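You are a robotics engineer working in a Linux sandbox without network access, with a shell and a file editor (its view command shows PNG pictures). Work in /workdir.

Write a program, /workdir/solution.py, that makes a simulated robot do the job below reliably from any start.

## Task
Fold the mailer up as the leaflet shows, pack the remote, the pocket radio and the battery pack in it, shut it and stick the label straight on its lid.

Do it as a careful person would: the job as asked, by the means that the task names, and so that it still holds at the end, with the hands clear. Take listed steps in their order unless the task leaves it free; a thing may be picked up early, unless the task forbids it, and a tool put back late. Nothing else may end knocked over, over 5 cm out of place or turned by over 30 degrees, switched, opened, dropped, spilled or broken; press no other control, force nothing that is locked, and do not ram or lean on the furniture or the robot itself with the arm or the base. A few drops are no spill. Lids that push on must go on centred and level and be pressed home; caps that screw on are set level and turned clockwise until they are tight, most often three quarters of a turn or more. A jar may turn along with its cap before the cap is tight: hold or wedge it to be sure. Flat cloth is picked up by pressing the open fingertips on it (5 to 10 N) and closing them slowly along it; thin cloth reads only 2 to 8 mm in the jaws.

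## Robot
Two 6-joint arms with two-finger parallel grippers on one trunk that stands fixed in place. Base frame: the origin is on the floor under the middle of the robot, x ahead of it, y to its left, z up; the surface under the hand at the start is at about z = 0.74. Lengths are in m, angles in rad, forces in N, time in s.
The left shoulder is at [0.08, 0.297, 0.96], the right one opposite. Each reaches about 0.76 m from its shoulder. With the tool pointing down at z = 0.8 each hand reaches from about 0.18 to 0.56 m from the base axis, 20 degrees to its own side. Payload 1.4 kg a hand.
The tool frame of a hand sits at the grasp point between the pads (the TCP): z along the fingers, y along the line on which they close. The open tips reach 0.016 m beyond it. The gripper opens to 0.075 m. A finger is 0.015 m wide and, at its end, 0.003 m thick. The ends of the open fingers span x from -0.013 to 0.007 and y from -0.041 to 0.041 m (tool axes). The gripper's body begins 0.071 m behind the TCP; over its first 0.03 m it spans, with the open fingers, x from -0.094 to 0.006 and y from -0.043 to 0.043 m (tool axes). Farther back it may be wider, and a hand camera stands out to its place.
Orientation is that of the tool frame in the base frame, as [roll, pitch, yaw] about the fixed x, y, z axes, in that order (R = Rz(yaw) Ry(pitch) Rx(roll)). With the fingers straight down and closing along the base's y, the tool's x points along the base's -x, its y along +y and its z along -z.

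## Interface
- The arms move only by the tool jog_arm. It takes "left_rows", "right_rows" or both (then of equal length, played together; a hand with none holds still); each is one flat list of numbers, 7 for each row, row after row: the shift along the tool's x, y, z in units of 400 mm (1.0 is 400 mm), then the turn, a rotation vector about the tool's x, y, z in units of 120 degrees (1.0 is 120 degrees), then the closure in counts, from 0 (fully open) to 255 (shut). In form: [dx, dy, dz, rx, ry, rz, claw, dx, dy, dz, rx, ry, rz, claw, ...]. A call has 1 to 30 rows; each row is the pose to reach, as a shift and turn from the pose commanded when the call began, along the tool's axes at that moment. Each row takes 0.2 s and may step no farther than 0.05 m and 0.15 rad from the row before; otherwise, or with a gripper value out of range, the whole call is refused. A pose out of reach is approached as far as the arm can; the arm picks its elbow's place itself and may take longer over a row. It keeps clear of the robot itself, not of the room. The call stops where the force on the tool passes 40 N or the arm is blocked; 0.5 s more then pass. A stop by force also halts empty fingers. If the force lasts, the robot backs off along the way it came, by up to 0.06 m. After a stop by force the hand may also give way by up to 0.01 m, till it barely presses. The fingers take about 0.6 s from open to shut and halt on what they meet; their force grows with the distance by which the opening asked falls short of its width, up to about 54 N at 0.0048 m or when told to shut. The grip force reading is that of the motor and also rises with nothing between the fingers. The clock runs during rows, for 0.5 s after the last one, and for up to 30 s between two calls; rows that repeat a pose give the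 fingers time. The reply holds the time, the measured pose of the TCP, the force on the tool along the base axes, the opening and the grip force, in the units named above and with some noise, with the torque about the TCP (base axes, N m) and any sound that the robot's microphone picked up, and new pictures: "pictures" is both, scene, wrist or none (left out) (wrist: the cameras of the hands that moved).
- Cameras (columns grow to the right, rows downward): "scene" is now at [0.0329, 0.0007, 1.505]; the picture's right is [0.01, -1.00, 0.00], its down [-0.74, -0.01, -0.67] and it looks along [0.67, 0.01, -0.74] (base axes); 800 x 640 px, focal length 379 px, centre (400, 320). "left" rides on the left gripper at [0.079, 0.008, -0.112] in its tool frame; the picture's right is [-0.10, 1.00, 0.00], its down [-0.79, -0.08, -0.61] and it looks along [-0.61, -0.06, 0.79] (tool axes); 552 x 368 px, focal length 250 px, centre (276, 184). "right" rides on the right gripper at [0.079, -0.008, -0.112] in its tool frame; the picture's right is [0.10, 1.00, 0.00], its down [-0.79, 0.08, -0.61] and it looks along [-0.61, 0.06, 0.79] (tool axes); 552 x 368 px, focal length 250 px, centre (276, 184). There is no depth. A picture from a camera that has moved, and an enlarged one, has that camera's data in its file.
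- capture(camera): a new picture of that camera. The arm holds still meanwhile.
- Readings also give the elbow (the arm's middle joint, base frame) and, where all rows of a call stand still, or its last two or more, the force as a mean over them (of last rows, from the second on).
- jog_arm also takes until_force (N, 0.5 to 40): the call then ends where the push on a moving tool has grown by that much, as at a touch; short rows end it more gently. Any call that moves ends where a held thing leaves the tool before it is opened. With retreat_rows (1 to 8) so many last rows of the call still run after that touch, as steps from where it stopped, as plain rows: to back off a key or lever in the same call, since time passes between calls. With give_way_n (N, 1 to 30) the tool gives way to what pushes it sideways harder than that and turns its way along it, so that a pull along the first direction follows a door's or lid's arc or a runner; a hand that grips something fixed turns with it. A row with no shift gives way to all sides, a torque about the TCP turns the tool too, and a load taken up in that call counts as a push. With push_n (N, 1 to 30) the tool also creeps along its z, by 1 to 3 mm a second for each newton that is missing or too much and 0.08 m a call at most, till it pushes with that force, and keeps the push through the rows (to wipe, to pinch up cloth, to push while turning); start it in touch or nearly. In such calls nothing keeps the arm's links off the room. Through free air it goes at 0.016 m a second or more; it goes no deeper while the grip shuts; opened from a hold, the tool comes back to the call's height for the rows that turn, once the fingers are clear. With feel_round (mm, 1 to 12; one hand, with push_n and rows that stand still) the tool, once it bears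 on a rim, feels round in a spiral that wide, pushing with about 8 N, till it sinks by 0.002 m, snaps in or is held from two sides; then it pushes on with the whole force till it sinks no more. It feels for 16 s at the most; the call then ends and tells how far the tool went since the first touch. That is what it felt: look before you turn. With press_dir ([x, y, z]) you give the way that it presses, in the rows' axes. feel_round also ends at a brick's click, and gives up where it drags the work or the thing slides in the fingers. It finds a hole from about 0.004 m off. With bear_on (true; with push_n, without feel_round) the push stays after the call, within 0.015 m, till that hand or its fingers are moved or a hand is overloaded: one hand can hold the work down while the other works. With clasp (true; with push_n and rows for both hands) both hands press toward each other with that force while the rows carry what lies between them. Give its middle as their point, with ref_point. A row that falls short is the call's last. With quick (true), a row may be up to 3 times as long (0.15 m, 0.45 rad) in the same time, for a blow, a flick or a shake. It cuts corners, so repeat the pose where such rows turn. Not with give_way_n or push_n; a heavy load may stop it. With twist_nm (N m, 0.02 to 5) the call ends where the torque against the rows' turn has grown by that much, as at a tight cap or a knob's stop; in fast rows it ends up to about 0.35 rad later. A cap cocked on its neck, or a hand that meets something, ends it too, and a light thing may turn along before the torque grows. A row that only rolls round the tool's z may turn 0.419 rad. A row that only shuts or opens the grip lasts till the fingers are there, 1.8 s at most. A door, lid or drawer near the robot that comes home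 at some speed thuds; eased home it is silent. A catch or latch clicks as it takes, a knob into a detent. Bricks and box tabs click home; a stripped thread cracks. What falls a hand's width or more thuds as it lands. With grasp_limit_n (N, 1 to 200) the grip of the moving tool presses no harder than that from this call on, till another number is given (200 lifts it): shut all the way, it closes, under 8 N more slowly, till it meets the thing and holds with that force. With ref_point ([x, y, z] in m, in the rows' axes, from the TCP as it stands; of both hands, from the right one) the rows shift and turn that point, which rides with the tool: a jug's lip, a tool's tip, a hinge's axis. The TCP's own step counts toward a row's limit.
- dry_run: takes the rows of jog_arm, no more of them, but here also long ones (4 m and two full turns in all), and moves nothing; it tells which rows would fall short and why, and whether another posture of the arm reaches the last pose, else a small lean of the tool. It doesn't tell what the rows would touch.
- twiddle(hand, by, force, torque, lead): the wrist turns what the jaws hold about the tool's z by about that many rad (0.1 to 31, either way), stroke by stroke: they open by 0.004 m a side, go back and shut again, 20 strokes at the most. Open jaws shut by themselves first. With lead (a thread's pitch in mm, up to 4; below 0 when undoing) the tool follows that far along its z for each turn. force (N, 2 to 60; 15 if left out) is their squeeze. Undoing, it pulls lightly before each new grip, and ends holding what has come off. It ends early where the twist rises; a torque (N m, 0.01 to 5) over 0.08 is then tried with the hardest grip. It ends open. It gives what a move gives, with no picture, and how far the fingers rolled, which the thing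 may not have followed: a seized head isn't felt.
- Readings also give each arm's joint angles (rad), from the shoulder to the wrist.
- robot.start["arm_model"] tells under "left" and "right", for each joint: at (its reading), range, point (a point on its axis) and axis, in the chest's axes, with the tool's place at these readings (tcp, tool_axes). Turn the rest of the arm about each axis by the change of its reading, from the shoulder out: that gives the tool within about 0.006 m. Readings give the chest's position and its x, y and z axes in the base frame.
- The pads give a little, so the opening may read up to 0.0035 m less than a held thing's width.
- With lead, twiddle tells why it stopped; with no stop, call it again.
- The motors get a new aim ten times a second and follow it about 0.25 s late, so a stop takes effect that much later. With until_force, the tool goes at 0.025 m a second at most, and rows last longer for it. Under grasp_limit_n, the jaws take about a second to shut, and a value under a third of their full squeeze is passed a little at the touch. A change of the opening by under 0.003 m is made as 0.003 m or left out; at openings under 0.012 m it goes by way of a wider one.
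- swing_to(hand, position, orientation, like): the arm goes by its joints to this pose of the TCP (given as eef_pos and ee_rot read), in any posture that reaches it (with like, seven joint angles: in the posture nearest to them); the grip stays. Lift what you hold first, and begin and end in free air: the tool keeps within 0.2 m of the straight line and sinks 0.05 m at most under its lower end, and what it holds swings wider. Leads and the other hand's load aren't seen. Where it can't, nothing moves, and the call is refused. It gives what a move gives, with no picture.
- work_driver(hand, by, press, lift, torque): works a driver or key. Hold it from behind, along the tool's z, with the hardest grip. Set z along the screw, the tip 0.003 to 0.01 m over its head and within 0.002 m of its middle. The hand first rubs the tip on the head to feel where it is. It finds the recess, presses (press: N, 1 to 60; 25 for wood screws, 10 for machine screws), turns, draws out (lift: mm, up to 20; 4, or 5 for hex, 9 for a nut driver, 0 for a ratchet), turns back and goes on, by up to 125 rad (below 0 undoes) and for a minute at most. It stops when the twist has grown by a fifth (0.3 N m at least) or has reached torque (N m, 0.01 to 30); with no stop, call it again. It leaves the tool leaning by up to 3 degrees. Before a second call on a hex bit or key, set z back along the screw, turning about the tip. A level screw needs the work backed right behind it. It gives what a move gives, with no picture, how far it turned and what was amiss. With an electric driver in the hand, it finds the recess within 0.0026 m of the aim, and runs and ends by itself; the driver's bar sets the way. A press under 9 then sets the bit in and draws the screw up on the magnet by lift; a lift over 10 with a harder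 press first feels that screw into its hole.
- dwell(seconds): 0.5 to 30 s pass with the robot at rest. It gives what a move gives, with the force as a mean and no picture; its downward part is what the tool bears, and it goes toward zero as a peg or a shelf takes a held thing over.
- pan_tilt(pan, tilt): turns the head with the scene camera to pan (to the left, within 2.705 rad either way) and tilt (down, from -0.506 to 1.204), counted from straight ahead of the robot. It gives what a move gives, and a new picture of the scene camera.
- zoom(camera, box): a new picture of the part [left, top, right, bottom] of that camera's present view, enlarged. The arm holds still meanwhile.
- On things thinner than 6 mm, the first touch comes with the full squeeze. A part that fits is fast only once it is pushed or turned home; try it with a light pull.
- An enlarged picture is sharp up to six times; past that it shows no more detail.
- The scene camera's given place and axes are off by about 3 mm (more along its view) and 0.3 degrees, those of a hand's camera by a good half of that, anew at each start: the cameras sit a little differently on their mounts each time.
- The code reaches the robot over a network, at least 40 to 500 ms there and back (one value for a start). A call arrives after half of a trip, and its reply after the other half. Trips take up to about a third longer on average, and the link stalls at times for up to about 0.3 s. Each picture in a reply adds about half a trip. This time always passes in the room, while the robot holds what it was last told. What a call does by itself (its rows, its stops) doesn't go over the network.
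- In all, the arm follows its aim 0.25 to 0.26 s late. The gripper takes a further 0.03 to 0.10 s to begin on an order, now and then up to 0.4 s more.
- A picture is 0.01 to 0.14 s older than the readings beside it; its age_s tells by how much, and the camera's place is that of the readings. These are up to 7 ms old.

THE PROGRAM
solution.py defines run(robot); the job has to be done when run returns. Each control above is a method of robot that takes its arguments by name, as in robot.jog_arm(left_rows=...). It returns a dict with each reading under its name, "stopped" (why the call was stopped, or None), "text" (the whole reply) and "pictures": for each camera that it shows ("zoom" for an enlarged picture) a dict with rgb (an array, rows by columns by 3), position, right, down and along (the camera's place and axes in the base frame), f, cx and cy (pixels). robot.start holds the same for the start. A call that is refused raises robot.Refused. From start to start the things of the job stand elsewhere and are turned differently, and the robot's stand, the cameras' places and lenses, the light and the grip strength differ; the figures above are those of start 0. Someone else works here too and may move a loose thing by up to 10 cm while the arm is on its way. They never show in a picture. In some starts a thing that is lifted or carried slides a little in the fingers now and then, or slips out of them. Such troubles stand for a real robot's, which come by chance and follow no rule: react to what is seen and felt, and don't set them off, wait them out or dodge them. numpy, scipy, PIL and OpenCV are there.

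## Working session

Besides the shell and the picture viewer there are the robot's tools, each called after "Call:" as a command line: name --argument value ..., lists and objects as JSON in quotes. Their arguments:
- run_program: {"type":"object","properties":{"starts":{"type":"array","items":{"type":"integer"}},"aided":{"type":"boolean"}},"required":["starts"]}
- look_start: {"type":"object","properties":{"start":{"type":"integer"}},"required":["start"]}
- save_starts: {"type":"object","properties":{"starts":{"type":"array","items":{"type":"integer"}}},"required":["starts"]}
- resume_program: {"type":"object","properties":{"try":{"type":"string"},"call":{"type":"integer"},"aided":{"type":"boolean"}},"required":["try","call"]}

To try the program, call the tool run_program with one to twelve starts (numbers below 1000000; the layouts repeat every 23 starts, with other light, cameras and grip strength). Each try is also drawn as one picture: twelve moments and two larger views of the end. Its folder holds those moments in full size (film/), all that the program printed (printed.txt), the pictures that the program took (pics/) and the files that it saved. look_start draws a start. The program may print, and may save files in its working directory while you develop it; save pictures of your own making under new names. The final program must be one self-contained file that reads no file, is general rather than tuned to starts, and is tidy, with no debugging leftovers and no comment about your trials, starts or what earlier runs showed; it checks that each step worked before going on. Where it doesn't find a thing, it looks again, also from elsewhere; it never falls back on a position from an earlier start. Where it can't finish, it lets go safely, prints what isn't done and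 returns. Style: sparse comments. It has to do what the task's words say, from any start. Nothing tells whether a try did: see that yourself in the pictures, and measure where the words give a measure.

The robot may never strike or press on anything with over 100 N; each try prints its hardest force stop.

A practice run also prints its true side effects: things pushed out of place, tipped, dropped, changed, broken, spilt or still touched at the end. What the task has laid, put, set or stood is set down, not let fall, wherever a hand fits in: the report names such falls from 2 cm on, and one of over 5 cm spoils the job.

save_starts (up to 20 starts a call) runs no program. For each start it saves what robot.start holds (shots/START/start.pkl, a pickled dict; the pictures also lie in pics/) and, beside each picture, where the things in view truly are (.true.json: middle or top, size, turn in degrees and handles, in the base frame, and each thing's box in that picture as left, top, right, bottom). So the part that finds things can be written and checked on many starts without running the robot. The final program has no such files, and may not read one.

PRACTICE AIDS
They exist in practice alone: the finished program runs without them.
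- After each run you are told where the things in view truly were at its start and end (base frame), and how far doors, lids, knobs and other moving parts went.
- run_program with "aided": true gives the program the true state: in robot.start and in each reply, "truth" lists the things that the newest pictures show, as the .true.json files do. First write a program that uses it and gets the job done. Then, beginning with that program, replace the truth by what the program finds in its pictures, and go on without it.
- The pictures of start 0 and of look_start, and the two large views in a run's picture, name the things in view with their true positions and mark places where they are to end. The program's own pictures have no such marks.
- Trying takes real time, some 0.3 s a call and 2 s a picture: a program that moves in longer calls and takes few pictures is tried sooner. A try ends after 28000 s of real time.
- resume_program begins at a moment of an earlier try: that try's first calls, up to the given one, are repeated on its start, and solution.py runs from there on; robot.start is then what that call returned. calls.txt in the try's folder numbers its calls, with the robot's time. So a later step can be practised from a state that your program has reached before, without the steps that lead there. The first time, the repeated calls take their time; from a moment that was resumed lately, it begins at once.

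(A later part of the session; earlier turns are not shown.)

```bash
cd /workdir; cat src/a_core.py src/b_model.py
```

```text
import numpy as np
import cv2
from scipy.optimize import least_squares
from scipy.spatial.transform import Rotation

HANDS = ('left', 'right')
UP = np.array([0.0, 0.0, 1.0])
rad = np.radians


def vec(*a):
    return np.array(a, float)


def unit(v):
    v = np.asarray(v, float)
    return v / np.linalg.norm(v)


def rot(v):
    return cv2.Rodrigues(np.asarray(v, float))[0]


def rotvec(R):
    return Rotation.from_matrix(R).as_rotvec()


def pose(R=np.eye(3), p=(0, 0, 0)):
    T = np.eye(4)
    T[:3, :3], T[:3, 3] = R, p
    return T


def inv(T):
    return pose(T[:3, :3].T, -T[:3, :3].T @ T[:3, 3])


def apply(T, P):
    return np.asarray(P, float) @ T[:3, :3].T + T[:3, 3]


def hinge(point, axis, angle):
    R = rot(np.asarray(axis, float) * angle)
    return pose(R, point - R @ point)


def blend(A, B, t):
    R = rot(rotvec(B[:3, :3] @ A[:3, :3].T) * t) @ A[:3, :3]
    return pose(R, A[:3, 3] + (B[:3, 3] - A[:3, 3]) * t)


def apart(A, B):
    return np.linalg.norm(A[:3, 3] - B[:3, 3]), np.linalg.norm(rotvec(A[:3, :3].T @ B[:3, :3]))


def wrap(a, period=2 * np.pi):
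    return (a + period / 2) % period - period / 2


def read_pose(reply, hand):
    return pose(Rotation.from_euler('xyz', reply[hand + '_ee_rot']).as_matrix(), reply[hand + '_eef_pos'])


class Chain:
    """Kinematics of one arm, in the base frame."""
    JOINTS = [0, 1, 3, 4, 5, 6]

    def __init__(self, start, hand):
        m = start['arm_model'][hand]
        chest = pose(np.array(start['chest axes']).T, start['chest position'])
        pick = lambda key: np.array(m[key], float)[self.JOINTS]
        self.at, self.range = pick('at'), pick('range')
        self.point = apply(chest, pick('point'))
        self.axis = np.array([unit(chest[:3, :3] @ a) for a in pick('axis')])
        self.tool = chest @ pose(Rotation.from_matrix(np.array(m['tool_axes']).T).as_matrix(), m['tcp'])

    def frames(self, q):
        T, points, axes = np.eye(4), [], []
        for p, a, d in zip(self.point, self.axis, q - self.at):
            points.append(T[:3, :3] @ p + T[:3, 3])
            axes.append(T[:3, :3] @ a)
            T = T @ hinge(p, a, d)
        return T @ self.tool, np.array(points), np.array(axes)

    def links(self, q):
        T, out = np.eye(4), []
        for p, a, d in zip(self.point, self.axis, q - self.at):
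            T = T @ hinge(p, a, d)
            out.append(T)
        return np.array(out)

    def solve(self, goal, q, margin=0.0, offset=0.0):
        lo, hi = self.range[:, 0] + margin + offset, self.range[:, 1] - margin + offset
        q = np.clip(q, lo, hi)
        for _ in range(60):
            T, points, axes = self.frames(q)
            e = np.r_[goal[:3, 3] - T[:3, 3], 0.2 * rotvec(goal[:3, :3] @ T[:3, :3].T)]
            if np.linalg.norm(e) < 1e-4:
                break
            J = np.vstack([np.cross(axes, T[:3, 3] - points).T, 0.2 * axes.T])
            step = np.linalg.solve(J.T @ J + 2e-5 * np.eye(6), J.T @ e)
            q = np.clip(q + step * min(1.0, 0.4 / np.abs(step).max()), lo, hi)
        return q, np.linalg.norm(e)


# ---------------------------------------------------------------- the mailer
CARD = 0.003


def mirrored(half):
    return half + [(-x, y) for x, y in half[::-1]]


def make_panels():
    """name: (parent, point on the crease, axis, outline), in the flat blank's frame (lid toward +y)."""
    notch = [(10.2 * np.cos(a), -129.3 + 10.2 * np.sin(a)) for a in rad([75, 45, 20, 0])]
    round_ = [(65.5 + 22 * np.cos(a), 291 + 22 * np.sin(a)) for a in rad([0, 22, 45, 68, 90])]
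    ear = [(100, 67.5), (157, 67.5), (160.4, 71), (160.4, 110.8), (134, 124.8), (100, 127.2)]
    wing = [(92.3, 131.4), (104.7, 134), (117.8, 142), (130, 155), (140, 170), (148, 184.5), (148, 227), (92.3, 246.7)]
    table = {
        'base': (None, (0, 0), (1, 0), mirrored([(103.2, -64), (103.2, 64)])),
        'front': ('base', (0, -64), (-1, 0), mirrored(notch + [(100, -129.3), (100, -64)])),
        'back': ('base', (0, 64), (1, 0), mirrored([(100, 64), (100, 129.2)])),
        'lid': ('back', (0, 129.2), (1, 0), mirrored([(92.3, 129.2), (92.3, 253.3)])),
        'flap': ('lid', (0, 253.3), (1, 0), mirrored([(87.5, 253.3)] + round_))}
    for side, s in (('L', -1), ('R', 1)):
        for name, parent, x, outline in (
                ('fear', 'front', 100, [(x, -y) for x, y in ear[::-1]]),
                ('bear', 'back', 100, ear),
                ('wing', 'lid', 92.3, wing),
                ('outer', 'base', 103.2, [(103.2, -65.5), (168.2, -65.5), (168.2, 65.5), (103.2, 65.5)]),
                ('top', 'outer' + side, 168.2, [(168.2, -61.5), (175, -61.4), (175, 61.4), (168.2, 61.5)]),
                ('inner', 'top' + side, 175, [(175, -61.4), (238.6, -58.5), (238.6, 58.5), (175, 61.4)])):
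            table[name + side] = (parent, (s * x, 0), (0, -s), [(s * a, b) for a, b in outline[::s]])
    return {n: (p, vec(*c, 500 * CARD) / 1000, vec(*a, 0), np.array(o) / 1000) for n, (p, c, a, o) in table.items()}


PANELS = make_panels()


def panel_frames(B, angles):
    F = {}
    for name, (parent, point, axis, _) in PANELS.items():
        F[name] = B if parent is None else F[parent] @ hinge(point, axis, rad(angles.get(name, 0.0)))
    return F


def inside(poly, P):
    a, b = poly, np.roll(poly, -1, 0)
    x, y = P[:, :1], P[:, 1:2]
    with np.errstate(divide='ignore', invalid='ignore'):
        cross = ((a[:, 1] > y) != (b[:, 1] > y)) & (x < a[:, 0] + (y - a[:, 1]) * (b[:, 0] - a[:, 0]) / (b[:, 1] - a[:, 1]))
    return cross.sum(1) % 2 == 1


def make_rims(step=0.005):
    """Per panel: points along its outline, their outward normals, and whether the rim is a cut edge."""
    rims = {}
    for name, (_, _, _, poly) in PANELS.items():
        P, N = [], []
        for a, b in zip(poly, np.roll(poly, -1, 0)):
            n = max(1, int(np.linalg.norm(b - a) / step))
            P += [a + (b - a) * (i + 0.5) / n for i in range(n)]
            N += [unit([b[1] - a[1], a[0] - b[0]])] * n
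        P, N = np.array(P), np.array(N)
        cut = ~np.any([inside(o[3], P + 0.001 * N) for o in PANELS.values()], 0)
        rims[name] = (np.c_[P, np.zeros(len(P))], np.c_[N, np.zeros(len(P))], cut)
    return rims


RIMS = make_rims()


class View:
    """A picture and its camera."""

    def __init__(self, pic, T=None):
        self.rgb, self.f, self.c = pic['rgb'], pic['f'], vec(pic['cx'] - 0.5, pic['cy'] - 0.5)
        R = Rotation.from_matrix(np.array([pic['right'], pic['down'], pic['along']]).T).as_matrix()
        self.T = pose(R, pic['position']) if T is None else T
        self.h, self.w = self.rgb.shape[:2]

    def project(self, P, T=None):
        Q = apply(inv(self.T if T is None else T), P)
        return Q[..., :2] / np.maximum(Q[..., 2:], 0.01) * self.f + self.c

    def on_plane(self, uv, z):
        uv = np.asarray(uv, float)
        d = np.concatenate([(uv - self.c) / self.f, np.ones(uv.shape[:-1] + (1,))], -1) @ self.T[:3, :3].T
        return self.T[:3, 3] + d * (z - self.T[2, 3]) / d[..., 2:]

    def sample(self, image, uv):
        uv = uv.astype(np.float32)
        return cv2.remap(image, uv[..., 0], uv[..., 1], cv2.INTER_LINEAR, borderMode=cv2.BORDER_REPLICATE)


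def gap_to_panels(balls, B, angles, names=PANELS):
    """Least distance from the balls to each of the named panels."""
    F, gaps = panel_frames(B, angles), {}
    for name in names:
        Q = apply(inv(F[name]), balls[:, :3])
        across = np.linalg.norm(Q[:, None, :2] - RIMS[name][0][:, :2], axis=2).min(1) * ~inside(PANELS[name][3], Q[:, :2])
        gaps[name] = (np.hypot(across, Q[:, 2] - CARD / 2) - balls[:, 3]).min() - CARD / 2
    return gaps
```

```bash
cd /workdir; cat src/c_robot.py
```

```text
# ---------------------------------------------------------------- the robot
TABLE = 0.74
TIP = 0.016
OPEN, SHUT = 0, 255
STIFFNESS = vec(80, 80, 80, 15, 10, 10)
LAG = vec(2.8, 6.0, 5.0, 2.6, 3.6, 3.8) / 1000


class Trouble(Exception):
    pass


def claw_for(gap):
    return float(np.clip(255 * (1 - gap / 0.075), 0, 255))


def tool_at(tip, along, x_hint):
    """Tool pose with the shut fingertips at tip, the fingers along `along` and the camera toward x_hint."""
    z = unit(along)
    x = unit(x_hint - z * (z @ x_hint))
    return pose(np.array([x, np.cross(z, x), z]).T, tip - TIP * z)


def heading(azimuth, tilt):
    """Unit vector that leans from straight down by tilt toward azimuth (degrees)."""
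    a, t = rad(azimuth), rad(tilt)
    return vec(np.sin(t) * np.cos(a), np.sin(t) * np.sin(a), -np.cos(t))


def shifted(T, d):
    return pose(T[:3, :3], T[:3, 3] + d)


def hand_hulls(gap):
    """Convex pieces of the gripper, in the tool frame."""
    def slabs(*cuts):
        return np.array([(x, y, z) for z, xs, ys in cuts for x in xs for y in ys]) / 1000
    h, out = 500 * gap, []
    for s in (-1, 1):
        cuts = [(15, (-6, 6.5), (s * h, s * (h + 2.5))), (-15, (-35, 7), (s * h, s * (h + 8))),
                (-58, (-78, 7), (s * (h + 3), s * (h + 27))), (-76, (-94, 7), (s * (h + 3), s * (h + 27)))]
        out += [slabs(*cuts[:2]), slabs(*cuts[1:])]
    return out + [slabs((-68, (-94, 7), (-45, 45)), (-98, (-94, 7), (-45, 45))),
                  slabs((-98, (-92, -15), (-29, 29)), (-160, (-73, -15), (-29, 29))),
                  slabs((-117, (-15, 75), (-12, 12)), (-127, (-15, 75), (-12, 12))),
                  slabs((-104, (72, 100), (-20, 20)), (-136, (72, 100), (-20, 20)))]


# Balls that cover an arm stretched ahead: link, x, z, radius (mm).
STRETCHED = vec(0, 0, np.pi / 2, 0, np.pi / 2, 0)
ARM_BALLS = np.array([(2, 80, 1224, 55), (2, 135, 1275, 40), (2, 190, 1284, 36), (2, 245, 1284, 36), (2, 295, 1284, 38),
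                      (2, 338, 1277, 47), (3, 366, 1313, 35), (3, 399, 1345, 42), (4, 408, 1284, 36), (5, 445, 1284, 32)])


def hand_balls(gap):
    h, out = 500 * gap, [(x, 0, -120, r) for x, r in ((5, 13), (30, 12), (55, 12), (86, 22))]
    for s in (-1, 1):
        out += [(x, s * 30, -81, 19) for x in (-82, -57, -32, -7)]
        out += [(x, s * (h + y), z, r) for x, y, z, r in ((-68, 14, -60, 14), (-38, 12, -50, 14), (-4, 12, -50, 13), (-45, 7, -33, 9),
                                                          (-24, 4, -14, 8), (0, 5, -22, 9), (-8, 2, 0, 7), (1, 1, 10, 6))]
    return np.array(out) / 1000


def gap_between(A, B):
    return (np.linalg.norm(A[:, None, :3] - B[:, :3], axis=2) - A[:, None, 3] - B[:, 3]).min()


def gap_to_body(A):
    d = np.c_[A[:, 0] - 0.175, A[:, 2] - 0.872]
    return (np.linalg.norm(np.maximum(d, 0), axis=1) + np.minimum(d.max(1), 0) - A[:, 3]).min()


class Arm:
    """One arm, with a model of how its true pose differs from its readings."""

    def __init__(self, start, hand):
        self.hand, self.side = hand, 1 if hand == 'left' else -1
        self.chain = Chain(start, hand)
        self.error = np.zeros(12)
        self.q = self.chain.at
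        self.order = read_pose(start, hand)
        self.lead = np.zeros(6)
        self.claw = claw_for(start[hand + '_finger_gap'])
        self.mount = inv(self.order) @ View(start['pictures'][hand]).T
        self.camera, self.sights, self.fingertips = self.mount, [], []
        self.read(start)
        self.aim_q = self.q

    def read(self, reply):
        seed = np.array(reply[self.hand + '_joint angles'])[Chain.JOINTS]
        self.q = self.chain.solve(read_pose(reply, self.hand), seed, -0.1)[0]
        self.gap, self.force = reply[self.hand + '_finger_gap'], np.array(reply[self.hand + '_wrist_force'])

    def stand(self, e):
        return pose(rot(e[:3]), e[3:6] + self.chain.point[0] - rot(e[:3]) @ self.chain.point[0])

    def true(self, q, e=None):
        e = self.error if e is None else e
        return self.stand(e) @ self.chain.frames(q + e[6:12])[0]

    def joints_for(self, T, seed, margin=0.02):
        off = self.error[6:12]
        q, miss = self.chain.solve(inv(self.stand(self.error)) @ T, seed + off, margin, off)
        return q - off, miss

    def jacobian(self, q, point):
        _, points, axes = self.chain.frames(q + self.error[6:])
        return np.cross(axes, point - points).T

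    def pressing(self, T, force, point=None):
        """The aim with which the soft joints hold the tool at T while it exerts this force."""
        q = self.joints_for(T, self.aim_q)[0]
        return self.true(q + self.jacobian(q, apply(T, [0, 0, TIP]) if point is None else point).T @ force / STIFFNESS)

    def balls(self, q, gap):
        """Middles and radii of balls that cover the arm and hand."""
        q = q + self.error[6:]
        links = self.stand(self.error) @ self.chain.links(q)
        home = self.chain.links(STRETCHED)
        arm = [(*apply(links[k] @ inv(home[k]), vec(x, 300 * self.side, z) / 1000), r / 1000) for k, x, z, r in ARM_BALLS]
        hand = hand_balls(gap)
        return np.vstack([arm, np.c_[apply(links[5] @ self.chain.tool, hand[:, :3]), hand[:, 3]]])

    @property
    def now(self):
        return self.true(self.q)

    @property
    def aim(self):
        return self.true(self.aim_q)

    @property
    def tip(self):
        return apply(self.now, [0, 0, TIP])

    def calibrate(self):
        """Fit the error model, and the camera's place on the hand, to the camera poses seen so far."""
        spread = np.r_[[0.015] * 3, [0.015] * 3, 0.008, 0.008, 0.008, 0.08, 0.008, 0.08]

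        def misfit(x):
            camera = self.mount @ pose(rot(x[12:15]), x[15:])
            out = [x[:12] / spread, x[12:15] / 0.003, x[15:] / 0.002]
            for point, ray in self.fingertips:
                seen = apply(inv(camera), point)
                out.append((seen[:2] / seen[2] - ray) / 0.002)
            for q, T, W in self.sights:
                D = inv(T) @ self.true(q, x) @ camera
                out.append(W @ np.r_[rotvec(D[:3, :3]), D[:3, 3]])
            return np.concatenate(out)
        fit = least_squares(misfit, np.r_[self.error, np.zeros(6)], loss='soft_l1', f_scale=2.0)
        self.error = fit.x[:12]
        self.camera = self.mount @ pose(rot(fit.x[12:15]), fit.x[15:])
        return fit.fun[18 + 2 * len(self.fingertips):].reshape(-1, 6)


class Robot:
    def __init__(self, robot):
        self.robot, self.calls = robot, 0
        self.left, self.right = (Arm(robot.start, h) for h in HANDS)
        self.arms = (self.left, self.right)
        self.head_fix = np.eye(4)
        self.head = View(robot.start['pictures']['scene'])
        self.heard = []

    def call(self, name, **args):
        self.calls += 1
        self.reply = getattr(self.robot, name)(**args)
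        self.odd(name)
        if 'left_eef_pos' in self.reply:
            for arm in self.arms:
                arm.read(self.reply)
        return self.reply

    def odd(self, name):
        lines = [l for l in self.reply['text'].split('\n') if l and not l.startswith(('clock', 'left_', 'right_', 'chest', 'head pan', 'left joints', 'right joints', 'stops so far', 'taken')) and 'cx and cy' not in l]
        if lines:
            print('  !', self.calls, name, lines)

    def swing(self, arm, T):
        q, miss = arm.joints_for(T, arm.chain.at)
        self.note_miss(arm, miss, -2)
        P = arm.chain.frames(q)[0]
        self.call('swing_to', hand=arm.hand, position=P[:3, 3].tolist(), orientation=Rotation.from_matrix(P[:3, :3]).as_euler('xyz').tolist(),
                  like=np.insert(q, 2, 0).tolist())
        arm.aim_q, arm.order, arm.lead = q, P, np.zeros(6)

    def turn_head(self, target):
        d = target - self.head.T[:3, 3]
        tilt = min(1.2, np.arctan2(-d[2], np.hypot(d[0], d[1])))
        self.head = View(self.call('pan_tilt', pan=float(np.arctan2(d[1], d[0])), tilt=float(tilt))['pictures']['scene'])
        return self.head

    def overview(self, points=None, margin=0.1):
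        """A picture of the head camera, enlarged round the given points."""
        if points is None:
            view = View(self.call('capture', camera='scene')['pictures']['scene'])
        else:
            uv = self.head.project(points, self.head_fix @ self.head.T)
            middle, size = (uv.max(0) + uv.min(0)) / 2, np.ptp(uv, axis=0) * (1 + 2 * margin)
            half = np.clip(max(size[0] / 10, size[1] / 8), 13.4, 79) * vec(5, 4)
            middle = np.clip(middle, half, vec(self.head.w, self.head.h) - half)
            view = View(self.call('zoom', camera='scene', box=[int(round(b)) for b in np.r_[middle - half, middle + half]])['pictures']['zoom'])
        view.T = self.head_fix @ self.head.T
        return view

    def hand_view(self, arm, reply=None):
        reply = reply or self.call('capture', camera=arm.hand)
        return View(reply['pictures'][arm.hand], arm.now @ arm.camera)

    def play(self, plans, **options):
        """Run rows given per arm as lists of (joint angles, claw)."""
        count = max(len(p) for p in plans.values())
        pieces = -(-count // 30)
        size = -(-count // pieces)
        pictures = options.pop('pictures', 'none')
        for first in range(0, count, size):
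            args = {}
            for arm, plan in plans.items():
                rows, origin = [], inv(arm.order)
                for i in range(first, min(count, first + size)):
                    q, arm.claw = plan[min(i, len(plan) - 1)]
                    arm.lead = np.clip(arm.lead + (q - arm.aim_q) / 0.004, -1, 1)
                    arm.aim_q, arm.order = q, arm.chain.frames(q + LAG * arm.lead)[0]
                    D = origin @ arm.order
                    rows += [*(D[:3, 3] / 0.4), *(rotvec(D[:3, :3]) / rad(120)), arm.claw]
                args[arm.hand + '_rows'] = [float(r) for r in rows]
            reply = self.call('jog_arm', pictures=pictures if first + size >= count else 'none', **args, **options)
            if reply['stopped'] or 'out of reach' in reply['text']:
                for arm in plans:
                    arm.aim_q, arm.order, arm.lead = arm.q, arm.chain.frames(arm.q)[0], np.zeros(6)
                break
        return reply

    def move(self, ways, speed=0.15, rest=0, **options):
        """Move along straight pieces. ways: per arm a list of poses, or of (pose, claw); the lists run in step."""
        ways = {a: [w if isinstance(w, tuple) else (w, None) for w in (way if isinstance(way, list) else [way])]
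                for a, way in ways.items()}
        plans = {a: [(a.aim_q, a.claw)] for a in ways}
        for k in range(max(len(w) for w in ways.values())):
            legs, n = {}, 1
            for arm, way in ways.items():
                q, claw = plans[arm][-1]
                here = arm.true(q)
                goal, new = way[k] if k < len(way) else (here, None)
                d, a = apart(here, goal)
                n = max(n, int(np.ceil(max(d / (0.2 * speed), a / min(0.11, 1.3 * speed)) - 1e-6)))
                legs[arm] = here, goal, claw, claw if new is None else new
            for arm, (here, goal, claw, new) in legs.items():
                for i in range(1, n + 1):
                    q, miss = arm.joints_for(blend(here, goal, i / n), plans[arm][-1][0])
                    self.note_miss(arm, miss, k)
                    plans[arm].append((q, claw + (new - claw) * i / n))
        return self.play({a: p[1:] + [p[-1]] * rest for a, p in plans.items()}, **options)

    def note_miss(self, arm, miss, k):
        if miss > 0.003:
            raise Trouble(f'a pose is out of the {arm.hand} arm\'s reach ({k}, {miss:.3f})')

    def travel(self, goals, **options):
        """Move by the joints, through free air."""
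        ends = {}
        for arm, goal in goals.items():
            goal, claw = goal if isinstance(goal, tuple) else (goal, arm.claw)
            q, miss = arm.joints_for(goal, arm.chain.at)
            self.note_miss(arm, miss, -1)
            ends[arm] = q, claw
        n = 1
        while True:
            plans = {a: [(a.aim_q + (q - a.aim_q) * i / n, claw) for i in range(n + 1)] for a, (q, claw) in ends.items()}
            worst = 0.0
            for arm, plan in plans.items():
                T = [arm.true(q) for q, _ in plan]
                worst = max([worst] + [max(np.divide(apart(A, B), (0.04, 0.11))) for A, B in zip(T, T[1:])])
            if worst <= 1:
                return self.play({a: p[1:] for a, p in plans.items()}, **options)
            n = max(n + 1, int(n * worst))

    def grip(self, claws, **options):
        return self.play({a: [(a.aim_q, c)] for a, c in claws.items()}, **options)

    def settle(self, goals, within=0.001, tries=3):
        """Trim the aim until the hands are at their goals."""
        for _ in range(tries):
            ways = {}
            for arm, goal in goals.items():
                e = apply(goal, [0, 0, TIP]) - arm.tip
                if np.linalg.norm(e) > within:
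                    ways[arm] = shifted(arm.aim, 0.7 * e * min(1, 0.01 / np.linalg.norm(e)))
            if not ways:
                return
            self.move(ways)
```

```bash
cd /workdir; cat src/d_see.py src/e_survey.py src/x_dev.py
```

```text
# ---------------------------------------------------------------- seeing
def tints(view):
    """Brownness, log brightness, and a brownness that blurs evenly across edges."""
    if not hasattr(view, 'tints'):
        im = cv2.GaussianBlur(view.rgb.astype(np.float32), (0, 0), 0.8)
        total = im.sum(2) + 20
        warm = im[..., 0] - im[..., 2]
        view.tints = warm / total, np.log(total), warm / np.percentile(total[::4, ::4], 85)
    return view.tints


def robot_mask(view, arms, grow=5):
    """Where the arms and hands lie in a picture."""
    mask = np.zeros((view.h, view.w), np.uint8)
    ball = np.array([unit(p) for p in np.array(np.meshgrid(*[[-1, 0, 1]] * 3)).reshape(3, -1).T if p.any()])
    for arm in arms:
        T = arm.now
        joints = apply(arm.stand(arm.error), arm.chain.frames(arm.q + arm.error[6:])[1])
        hulls = [apply(T, h) for h in hand_hulls(arm.gap)]
        if np.linalg.norm(view.T[:3, 3] - apply(T, arm.camera[:3, 3])) < 0.03:
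            hulls = hulls[:5]
        else:
            hulls += [np.vstack([joints[i] + r * ball, joints[j] + r * ball])
                      for i, j, r in ((1, 2, 0.055), (2, 3, 0.06), (3, 4, 0.055), (4, 5, 0.055))]
        for hull in hulls:
            hull = hull[apply(inv(view.T), hull)[:, 2] > 0.015]
            if len(hull) > 2:
                cv2.fillConvexPoly(mask, cv2.convexHull(np.clip(view.project(hull), -9000, 9000).astype(np.int32)), 1)
    return cv2.dilate(mask, np.ones((2 * grow + 1,) * 2, np.uint8)).astype(np.float32)


def flat_outline():
    P, N = (np.vstack([r[i][r[2]] for r in RIMS.values()]) for i in (0, 1))
    keep = ~np.any([inside(p[3], (P + 0.006 * N)[:, :2]) for p in PANELS.values()], 0) & (abs(P[:, 0]) < 0.238)
    P, N = list(P[keep]), list(N[keep])
    for sx in (-1, 1):
        for y in (-0.053, -0.010, 0.0, 0.010, 0.053):
            P, N = P + [vec(sx * 0.2386, y, 0)], N + [vec(sx, 0, 0)]
    return np.array(P), np.array(N)


FLAT = flat_outline()


def edge_search(view, image, uv, n, reach, mask):
    """Strongest fall of `image` along each normal: its offset and its strength."""
    s = np.arange(-reach, reach + 0.1, 0.5)
    U = uv[:, None] + n[:, None] * s[:, None]
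    g = view.sample(image, U - n[:, None]) - view.sample(image, U + n[:, None])
    g *= (view.sample(mask, U) < 0.01) & (U > 3).all(-1) & (U < [view.w - 4, view.h - 4]).all(-1)
    g *= (view.sample(mask, uv[:, None]) < 0.01) & (uv > 3).all(1)[:, None] & (uv < [view.w - 4, view.h - 4]).all(1)[:, None]
    best = g.max(1)
    w = np.maximum(g - 0.5 * best[:, None], 0) * (abs(s - s[g.argmax(1)][:, None]) < 2.1) + 1e-9
    return (w * s).sum(1) / w.sum(1), best


def image_normals(view, P, along, out, T=None):
    uv = view.project(P, T)
    t = view.project(P + 0.001 * along, T) - uv
    n = np.c_[t[:, 1], -t[:, 0]] / (np.linalg.norm(t, axis=1)[:, None] + 1e-9)
    return uv, n * np.where(((view.project(P + 0.001 * out, T) - uv) * n).sum(1) < 0, -1, 1)[:, None]


def camera_from_blank(view, B, mask, reaches, doubt):
    """The camera's pose that fits the flat blank's outline; also its covariance and the share that fits."""
    P, N = apply(B, FLAT[0] + [0, 0, CARD]), FLAT[1] @ B[:3, :3].T
    T = view.T
    for reach in reaches:
        E = P - np.outer(((T[:3, 3] - P) * N).sum(1) > 0, UP * CARD / 4)
        uv, n = image_normals(view, E, np.cross(UP, N), N, T)
        offset, strength = edge_search(view, tints(view)[2], uv, n, reach, mask)
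        ok = (strength > 0.03) & (apply(inv(T), E)[:, 2] > 0.03)
        if ok.sum() < 30:
            return T, np.eye(6), 0.0
        E, goal, n = E[ok], (uv + n * offset[:, None])[ok], n[ok]

        def misfit(x):
            moved = T @ pose(rot(x[:3]), x[3:6])
            D = inv(view.T) @ moved
            return np.r_[((view.project(E, moved) - goal) * n).sum(1) + x[6],
                         rotvec(D[:3, :3]) / doubt[0], D[:3, 3] / doubt[1], x[6] / 0.15]
        fit = least_squares(misfit, np.zeros(7), loss='cauchy', f_scale=max(0.7, reach / 6), max_nfev=15)
        T = T @ pose(rot(fit.x[:3]), fit.x[3:6])
    return T, np.linalg.inv(fit.jac.T @ fit.jac)[:6, :6], np.mean(abs(fit.fun[:-7]) < 1.2)


def top_view(view, image, z, step):
    """Resample a picture on a level plane; rows run along the base's x, columns along its y."""
    x, y = np.meshgrid(np.arange(0.0, 0.95, step), np.arange(-0.75, 0.85, step), indexing='ij')
    uv = view.project(np.stack([x, y, np.full_like(x, z)], -1)).astype(np.float32)
    return cv2.remap(image, uv[..., 0], uv[..., 1], cv2.INTER_LINEAR), lambda r, c: vec(r * step, c * step - 0.75)


def flat_pose(x, y, yaw):
    return pose(rot([0, 0, yaw]), (x, y, TABLE))


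def yaw_of(T):
    return np.arctan2(T[1, 0], T[0, 0])


def find_blank(view, mask):
    """Rough pose of the flat blank, by matching its shape with the brown in the picture."""
    step, half = 0.004, 90
    brown = tints(view)[0]
    score, place = top_view(view, (np.clip((brown - 0.10) / 0.04, -1, 1) * (1 - mask)).astype(np.float32), TABLE, step)
    score = cv2.copyMakeBorder(score, half, half, half, half, cv2.BORDER_CONSTANT, value=0)
    best = (-1, None)
    for yaw in rad(np.arange(0, 360, 3)):
        shape = np.zeros((2 * half + 1,) * 2, np.uint8)
        for panel in PANELS.values():
            cv2.fillPoly(shape, [np.round((panel[3] @ rot([0, 0, yaw])[:2, :2].T)[:, ::-1] / step + half).astype(np.int32)], 1)
        template = 2.0 * shape - cv2.dilate(shape, np.ones((9, 9), np.uint8))
        _, value, _, (c, r) = cv2.minMaxLoc(cv2.matchTemplate(score, template.astype(np.float32), cv2.TM_CCORR))
        best = max(best, (value / abs(template).sum(), flat_pose(*place(r, c), yaw)), key=lambda b: b[0])
    return best[1] if best[0] > 0.4 else None


def find_fingertips(arm, views):
    """Where the open fingertips show in a hand camera, from pictures with different backgrounds."""
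    bright = np.percentile([v.rgb.astype(np.float32).sum(2) for v in views], 75, axis=0).astype(np.float32)
    found = []
    for s in (-1, 1):
        point = vec(0.006, s * (arm.gap / 2 + 0.001), 0.0145)
        grid = np.stack(np.meshgrid(np.arange(-12, 12, 0.2), np.arange(-9, 12, 0.2)), -1) + views[0].project(point, arm.mount)
        patch = views[0].sample(bright, grid)
        dark = patch < (np.percentile(patch[-15:], 10) + np.median(patch[:10])) / 2
        _, labels = cv2.connectedComponents(dark.astype(np.uint8))
        finger = labels == np.bincount(labels[-1][dark[-1]], minlength=1).argmax()
        top = np.argmax(finger.sum(1) >= 8)
        if 0 < top < 90:
            found.append((point, vec(grid[top:top + 5][finger[top:top + 5], 0].mean(), grid[top, 0, 1])))
    return [(point, (uv - views[0].c) / views[0].f) for point, uv in found]


# ---------------------------------------------------------------- getting ready
def rest_pose(arm):
    return tool_at(vec(0.2, arm.side * (0.47 if arm.side > 0 else 0.42), 0.98), -UP, vec(-1, -0.8 * arm.side, 0))


def corners(B, angles):
    F = panel_frames(B, angles)
    return np.vstack([apply(F[n], np.c_[p[3], np.zeros(len(p[3]))]) for n, p in PANELS.items()])


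def azimuth_from(arm, point):
    d = point - arm.chain.point[0]
    return np.degrees(np.arctan2(d[1], d[0]))


class Job:
    def __init__(self, robot):
        self.bot = Robot(robot)
        self.left, self.right = self.bot.arms
        self.B, self.angles = None, {}

    def at(self, x, y, z):
        """A point given in mm in the mailer's frame."""
        return apply(self.B, vec(x, y, z) / 1000)

    def tool(self, tip, azimuth, tilt, roll=0.0):
        """Tool pose in the mailer's frame; at roll 0 the camera trails under the hand, at 90 it is on its left."""
        T = tool_at(vec(*tip) / 1000, heading(azimuth, tilt), heading(azimuth, tilt - 90))
        return self.B @ T @ pose(rot([0, 0, rad(roll)]))

    def tip_of(self, arm):
        return apply(inv(self.B), arm.tip) * 1000

    def park(self, *arms):
        self.bot.travel({a: rest_pose(a) for a in arms or self.bot.arms})

    def survey(self):
        """Find the blank, and level the head camera on it."""
        bot = self.bot
        self.park()
        for target in (vec(0.44, 0, TABLE), vec(0.44, 0.25, TABLE), vec(0.44, -0.25, TABLE)):
            view = bot.turn_head(target)
            B = find_blank(view, robot_mask(view, bot.arms))
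            if B is None:
                continue
            view = bot.overview(corners(B, {}))
            mask = robot_mask(view, bot.arms, 15)
            T, _, share = camera_from_blank(view, B, mask, (40, 25, 15, 8, 4, 3), (0.1, 0.1))
            if share > 0.6:
                seen = view.T @ inv(T) @ B
                self.B = flat_pose(*view.on_plane(view.project(seen[:3, 3]), TABLE)[:2], yaw_of(seen))
                bot.head_fix = self.B @ inv(seen)
                print('blank', self.B[:3, 3], np.degrees(yaw_of(self.B)), 'fix', seen[:3, 3] - self.B[:3, 3], np.degrees(rotvec(bot.head_fix[:3, :3])), share)
                return
        raise Trouble('the flat mailer was not found')

    def sight(self, arm, view, reaches, doubt):
        T, cov, share = camera_from_blank(view, self.B, robot_mask(view, self.bot.arms, 8), reaches, doubt)
        if share > 0.75:
            cov = cov + np.diag([0.002 ** 2] * 3 + [0.0005 ** 2] * 3)
            return arm.q, T, np.linalg.cholesky(np.linalg.inv(cov)).T

    def learn_arm(self, arm):
        """Look at the blank from several postures and fit the arm's errors."""
        bot, views = self.bot, []
        middle = apply(self.B, [0, 0.05, 0]) * 0.5 + vec(0.4, 0, TABLE) * 0.5
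        for dx, dy, z, tilt, swing, roll in ((-0.04, 0.10, 0.95, 0, 0, 0), (0.02, 0.02, 0.90, 15, 15, 50), (0.03, -0.06, 0.87, 30, 0, 85),
                                             (-0.08, -0.04, 0.85, 10, -25, 30), (-0.09, 0.08, 0.86, 10, -30, -40),
                                             (0.0, 0.05, 0.85, 25, 10, -85), (0.06, 0.11, 0.88, 20, -20, -45), (-0.02, 0.0, 0.92, 12, 20, 0)):
            tip = vec(middle[0] + dx, middle[1] + arm.side * dy, z)
            azimuth = azimuth_from(arm, tip)
            reach = np.linalg.norm((tip - arm.chain.point[0])[:2])
            out = heading(azimuth, 90)
            along = rot(out * rad(swing * arm.side)) @ heading(azimuth, max(tilt, 250 * (reach - 0.44)))
            T = tool_at(tip, along, -out) @ pose(rot([0, 0, rad(roll * arm.side)]))
            T = arm.true(arm.joints_for(T, arm.chain.at, 0.08)[0])
            view = bot.hand_view(arm, bot.travel({arm: (T, OPEN)}, pictures='wrist'))
            views.append(view)
            sight = self.sight(arm, view, (36, 28, 20, 12, 8, 5, 3) if len(arm.sights) < 2 else (12, 8, 5, 3), (0.2, 0.03))
            if sight:
                arm.sights.append(sight)
                arm.calibrate()
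        arm.fingertips = find_fingertips(arm, views)
        misfit = arm.calibrate()
        print(arm.hand, len(arm.sights), len(arm.fingertips), 'rms', misfit.std(), 'base', arm.error[:6] * 1e3, np.degrees(arm.error[6:]), 'cam', (inv(arm.mount) @ arm.camera)[:3, 3] * 1e3)
        if len(arm.sights) < 4:
            raise Trouble(f'the {arm.hand} hand camera did not see the mailer')

    def get_ready(self):
        self.survey()
        for arm in self.bot.arms:
            self.learn_arm(arm)
            self.park(arm)


import pickle as _pickle
from PIL import Image as _Image
def save(name, obj):
    _pickle.dump(obj, open(name + '.pkl', 'wb'))
def savepic(name, pic):
    _Image.fromarray(pic['rgb'] if isinstance(pic, dict) else pic).save(name + '.png')
np.set_printoptions(precision=4, suppress=True, linewidth=160)
import base64 as _b64, zlib as _zlib
def checkpoint(job, name):
    bot = job.bot
    def plain(o):
        return {k: v for k, v in o.__dict__.items() if k not in ('robot', 'bot', 'left', 'right', 'arms', 'chain', 'reply', 'head', 'arm', 'view')}
    save('ck_' + name, dict(job=plain(job), bot=plain(bot), arms=[plain(a) for a in bot.arms], chains=[a.chain.__dict__ for a in bot.arms],
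                            head={k: v for k, v in bot.head.__dict__.items() if k not in ('rgb', 'tints')}, calls=bot.calls))
    print('CHECKPOINT', name, 'call', bot.calls, 'clock', bot.reply.get('clock'))
def restore(robot):
    d = _pickle.loads(_zlib.decompress(_b64.b64decode(STATE)))
    def make(cls, dd):
        o = cls.__new__(cls); o.__dict__.update(dd); return o
    job = make(Job, d['job']); bot = job.bot = make(Robot, d['bot']); bot.robot = robot
    bot.arms = tuple(make(Arm, a) for a in d['arms']); bot.left, bot.right = job.left, job.right = bot.arms
    for a, c in zip(bot.arms, d['chains']): a.chain = make(Chain, c)
    bot.head = make(View, d['head']); bot.reply = robot.start
    return job
def truth(reply):
    return {t['name'].replace('mailer ', ''): t for t in reply.get('truth', [])}
def tell(job, reply=None):
    T = truth(reply or job.bot.reply)
    m = T.get('mailer')
    print('   TRUE', m and (m['centre'], m['yaw'], m['tilt']), {n: t['now'] for n, t in T.items() if t.get('now')})
_shots = []
def snap(job, name, size=0.2):
    v = job.bot.overview(apply(job.B, [[x, y, z] for x in (-size, size) for y in (-0.12, 0.15) for z in (0, 0.15)]), 0.0)
    print('SNAP', len(_shots), name); tell(job)
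    im = v.rgb.copy(); cv2.putText(im, f'{len(_shots)} {name}', (8, 28), 0, 0.9, (255, 255, 0), 2)
    _shots.append(cv2.resize(im, (500, 400), interpolation=cv2.INTER_AREA))
    S = _shots + [0 * _shots[0]] * (-len(_shots) % 3)
    savepic('sheet', np.vstack([np.hstack(S[i:i + 3]) for i in range(0, len(S), 3)]))
    save(f'snap{len(_shots) - 1}', dict(view={k: x for k, x in v.__dict__.items() if k != 'tints'}, truth=job.bot.reply.get('truth'), B=job.B,
         arms=[dict(q=a.q, gap=a.gap) for a in job.bot.arms]))
    return v
def st(job, tag=''):
    r = job.bot.reply
    print(tag, *[f"{a.hand[0]} tip {job.tip_of(a).round(1)} aim {(apply(inv(job.B) @ a.aim, [0, 0, TIP]) * 1e3).round(1)} F {a.force} gap {a.gap}" for a in job.bot.arms], r['stopped'] or '',
          [l for l in r['text'].split('\n') if 'sound' in l or 'heard' in l or 'click' in l] or '')
def wsnap(job, arm, name, box=None):
    if box: v = job.bot.call('zoom', camera=arm.hand, box=box)['pictures']['zoom']['rgb']
    else: v = job.bot.hand_view(arm).rgb
    print('SNAP', len(_shots), name); tell(job)
    im = np.zeros((400, 500, 3), np.uint8); im[:333] = cv2.resize(v, (500, 333), interpolation=cv2.INTER_AREA)
    cv2.putText(im, f'{len(_shots)} {name}', (8, 370), 0, 0.9, (255, 255, 0), 2)
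    _shots.append(im)
    S = _shots + [0 * _shots[0]] * (-len(_shots) % 3)
    savepic('sheet', np.vstack([np.hstack(S[i:i + 3]) for i in range(0, len(S), 3)]))
def s1(job, a, tag=''):
    r = job.bot.reply; T = truth(r); m = T.get('mailer')
    print(tag, a.hand[0], job.tip_of(a).round(1), 'aim', (apply(inv(job.B) @ a.aim, [0, 0, TIP]) * 1e3).round(1), 'F', a.force, m and (m['centre'], m['yaw'], m['tilt']), {n: t['now'] for n, t in T.items() if t.get('now')})
def true_B(reply):
    T = truth(reply); m = T.get('mailer')
    if not m: return None
    yaw = rad(m['yaw'])
    return flat_pose(m['centre'][0], m['centre'][1], yaw)
def follow(job):
    """move job.B by what the truth has moved since the first call"""
    now = true_B(job.bot.reply)
    if now is None: return
    if not hasattr(job, 'B_link'): job.B_link = job.B @ inv(now)
    job.B = job.B_link @ now
def finger_pose(job, T, gap, toward):
    """shift T so that the pad on the `toward` (box frame) side has its tip where the shut tip was"""
    s = np.sign(T[:3, 1] @ (job.B[:3, :3] @ vec(*toward)))
    return shifted(T, -s * gap / 2 * T[:3, 1])
_log = []
_call = Robot.call
def _logged(self, name, **args):
    r = _call(self, name, **args)
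    if 'left_eef_pos' in r:
        _log.append(dict(n=self.calls, name=name, clock=r.get('clock'), truth=r.get('truth'), stopped=r['stopped'], text=r['text'][-200:],
                         **{a.hand: dict(q=a.q, order=a.order, aim_q=a.aim_q, lead=a.lead, F=a.force, M=r.get(a.hand + '_ft_torque'), gap=a.gap, grip=r[a.hand + '_gripper_force']) for a in self.arms}))
        save('log', _log)
    return r
Robot.call = _logged
def angles_of(reply):
    short = lambda n: ''.join(w[0] for w in n.split()[:-1]) + '_' + n.split()[-1] if ' ' in n else n
    return {short(n): t['now'] for n, t in truth(reply).items() if abs(t.get('now', 0)) > 0.15}
def say(job, a, tag, point=(0, 0, TIP)):
    r = job.bot.reply; m = truth(r).get('mailer'); at = lambda T: (apply(inv(job.B) @ T, point) * 1e3).round(1)
    print(job.bot.calls, tag, a.hand[0], at(a.now), 'aim', at(a.aim), 'F', (a.force @ job.B[:3, :3]).round(1), m and (*m['centre'][:2], m['yaw'], m['tilt']), angles_of(r), r['stopped'] or '')
```

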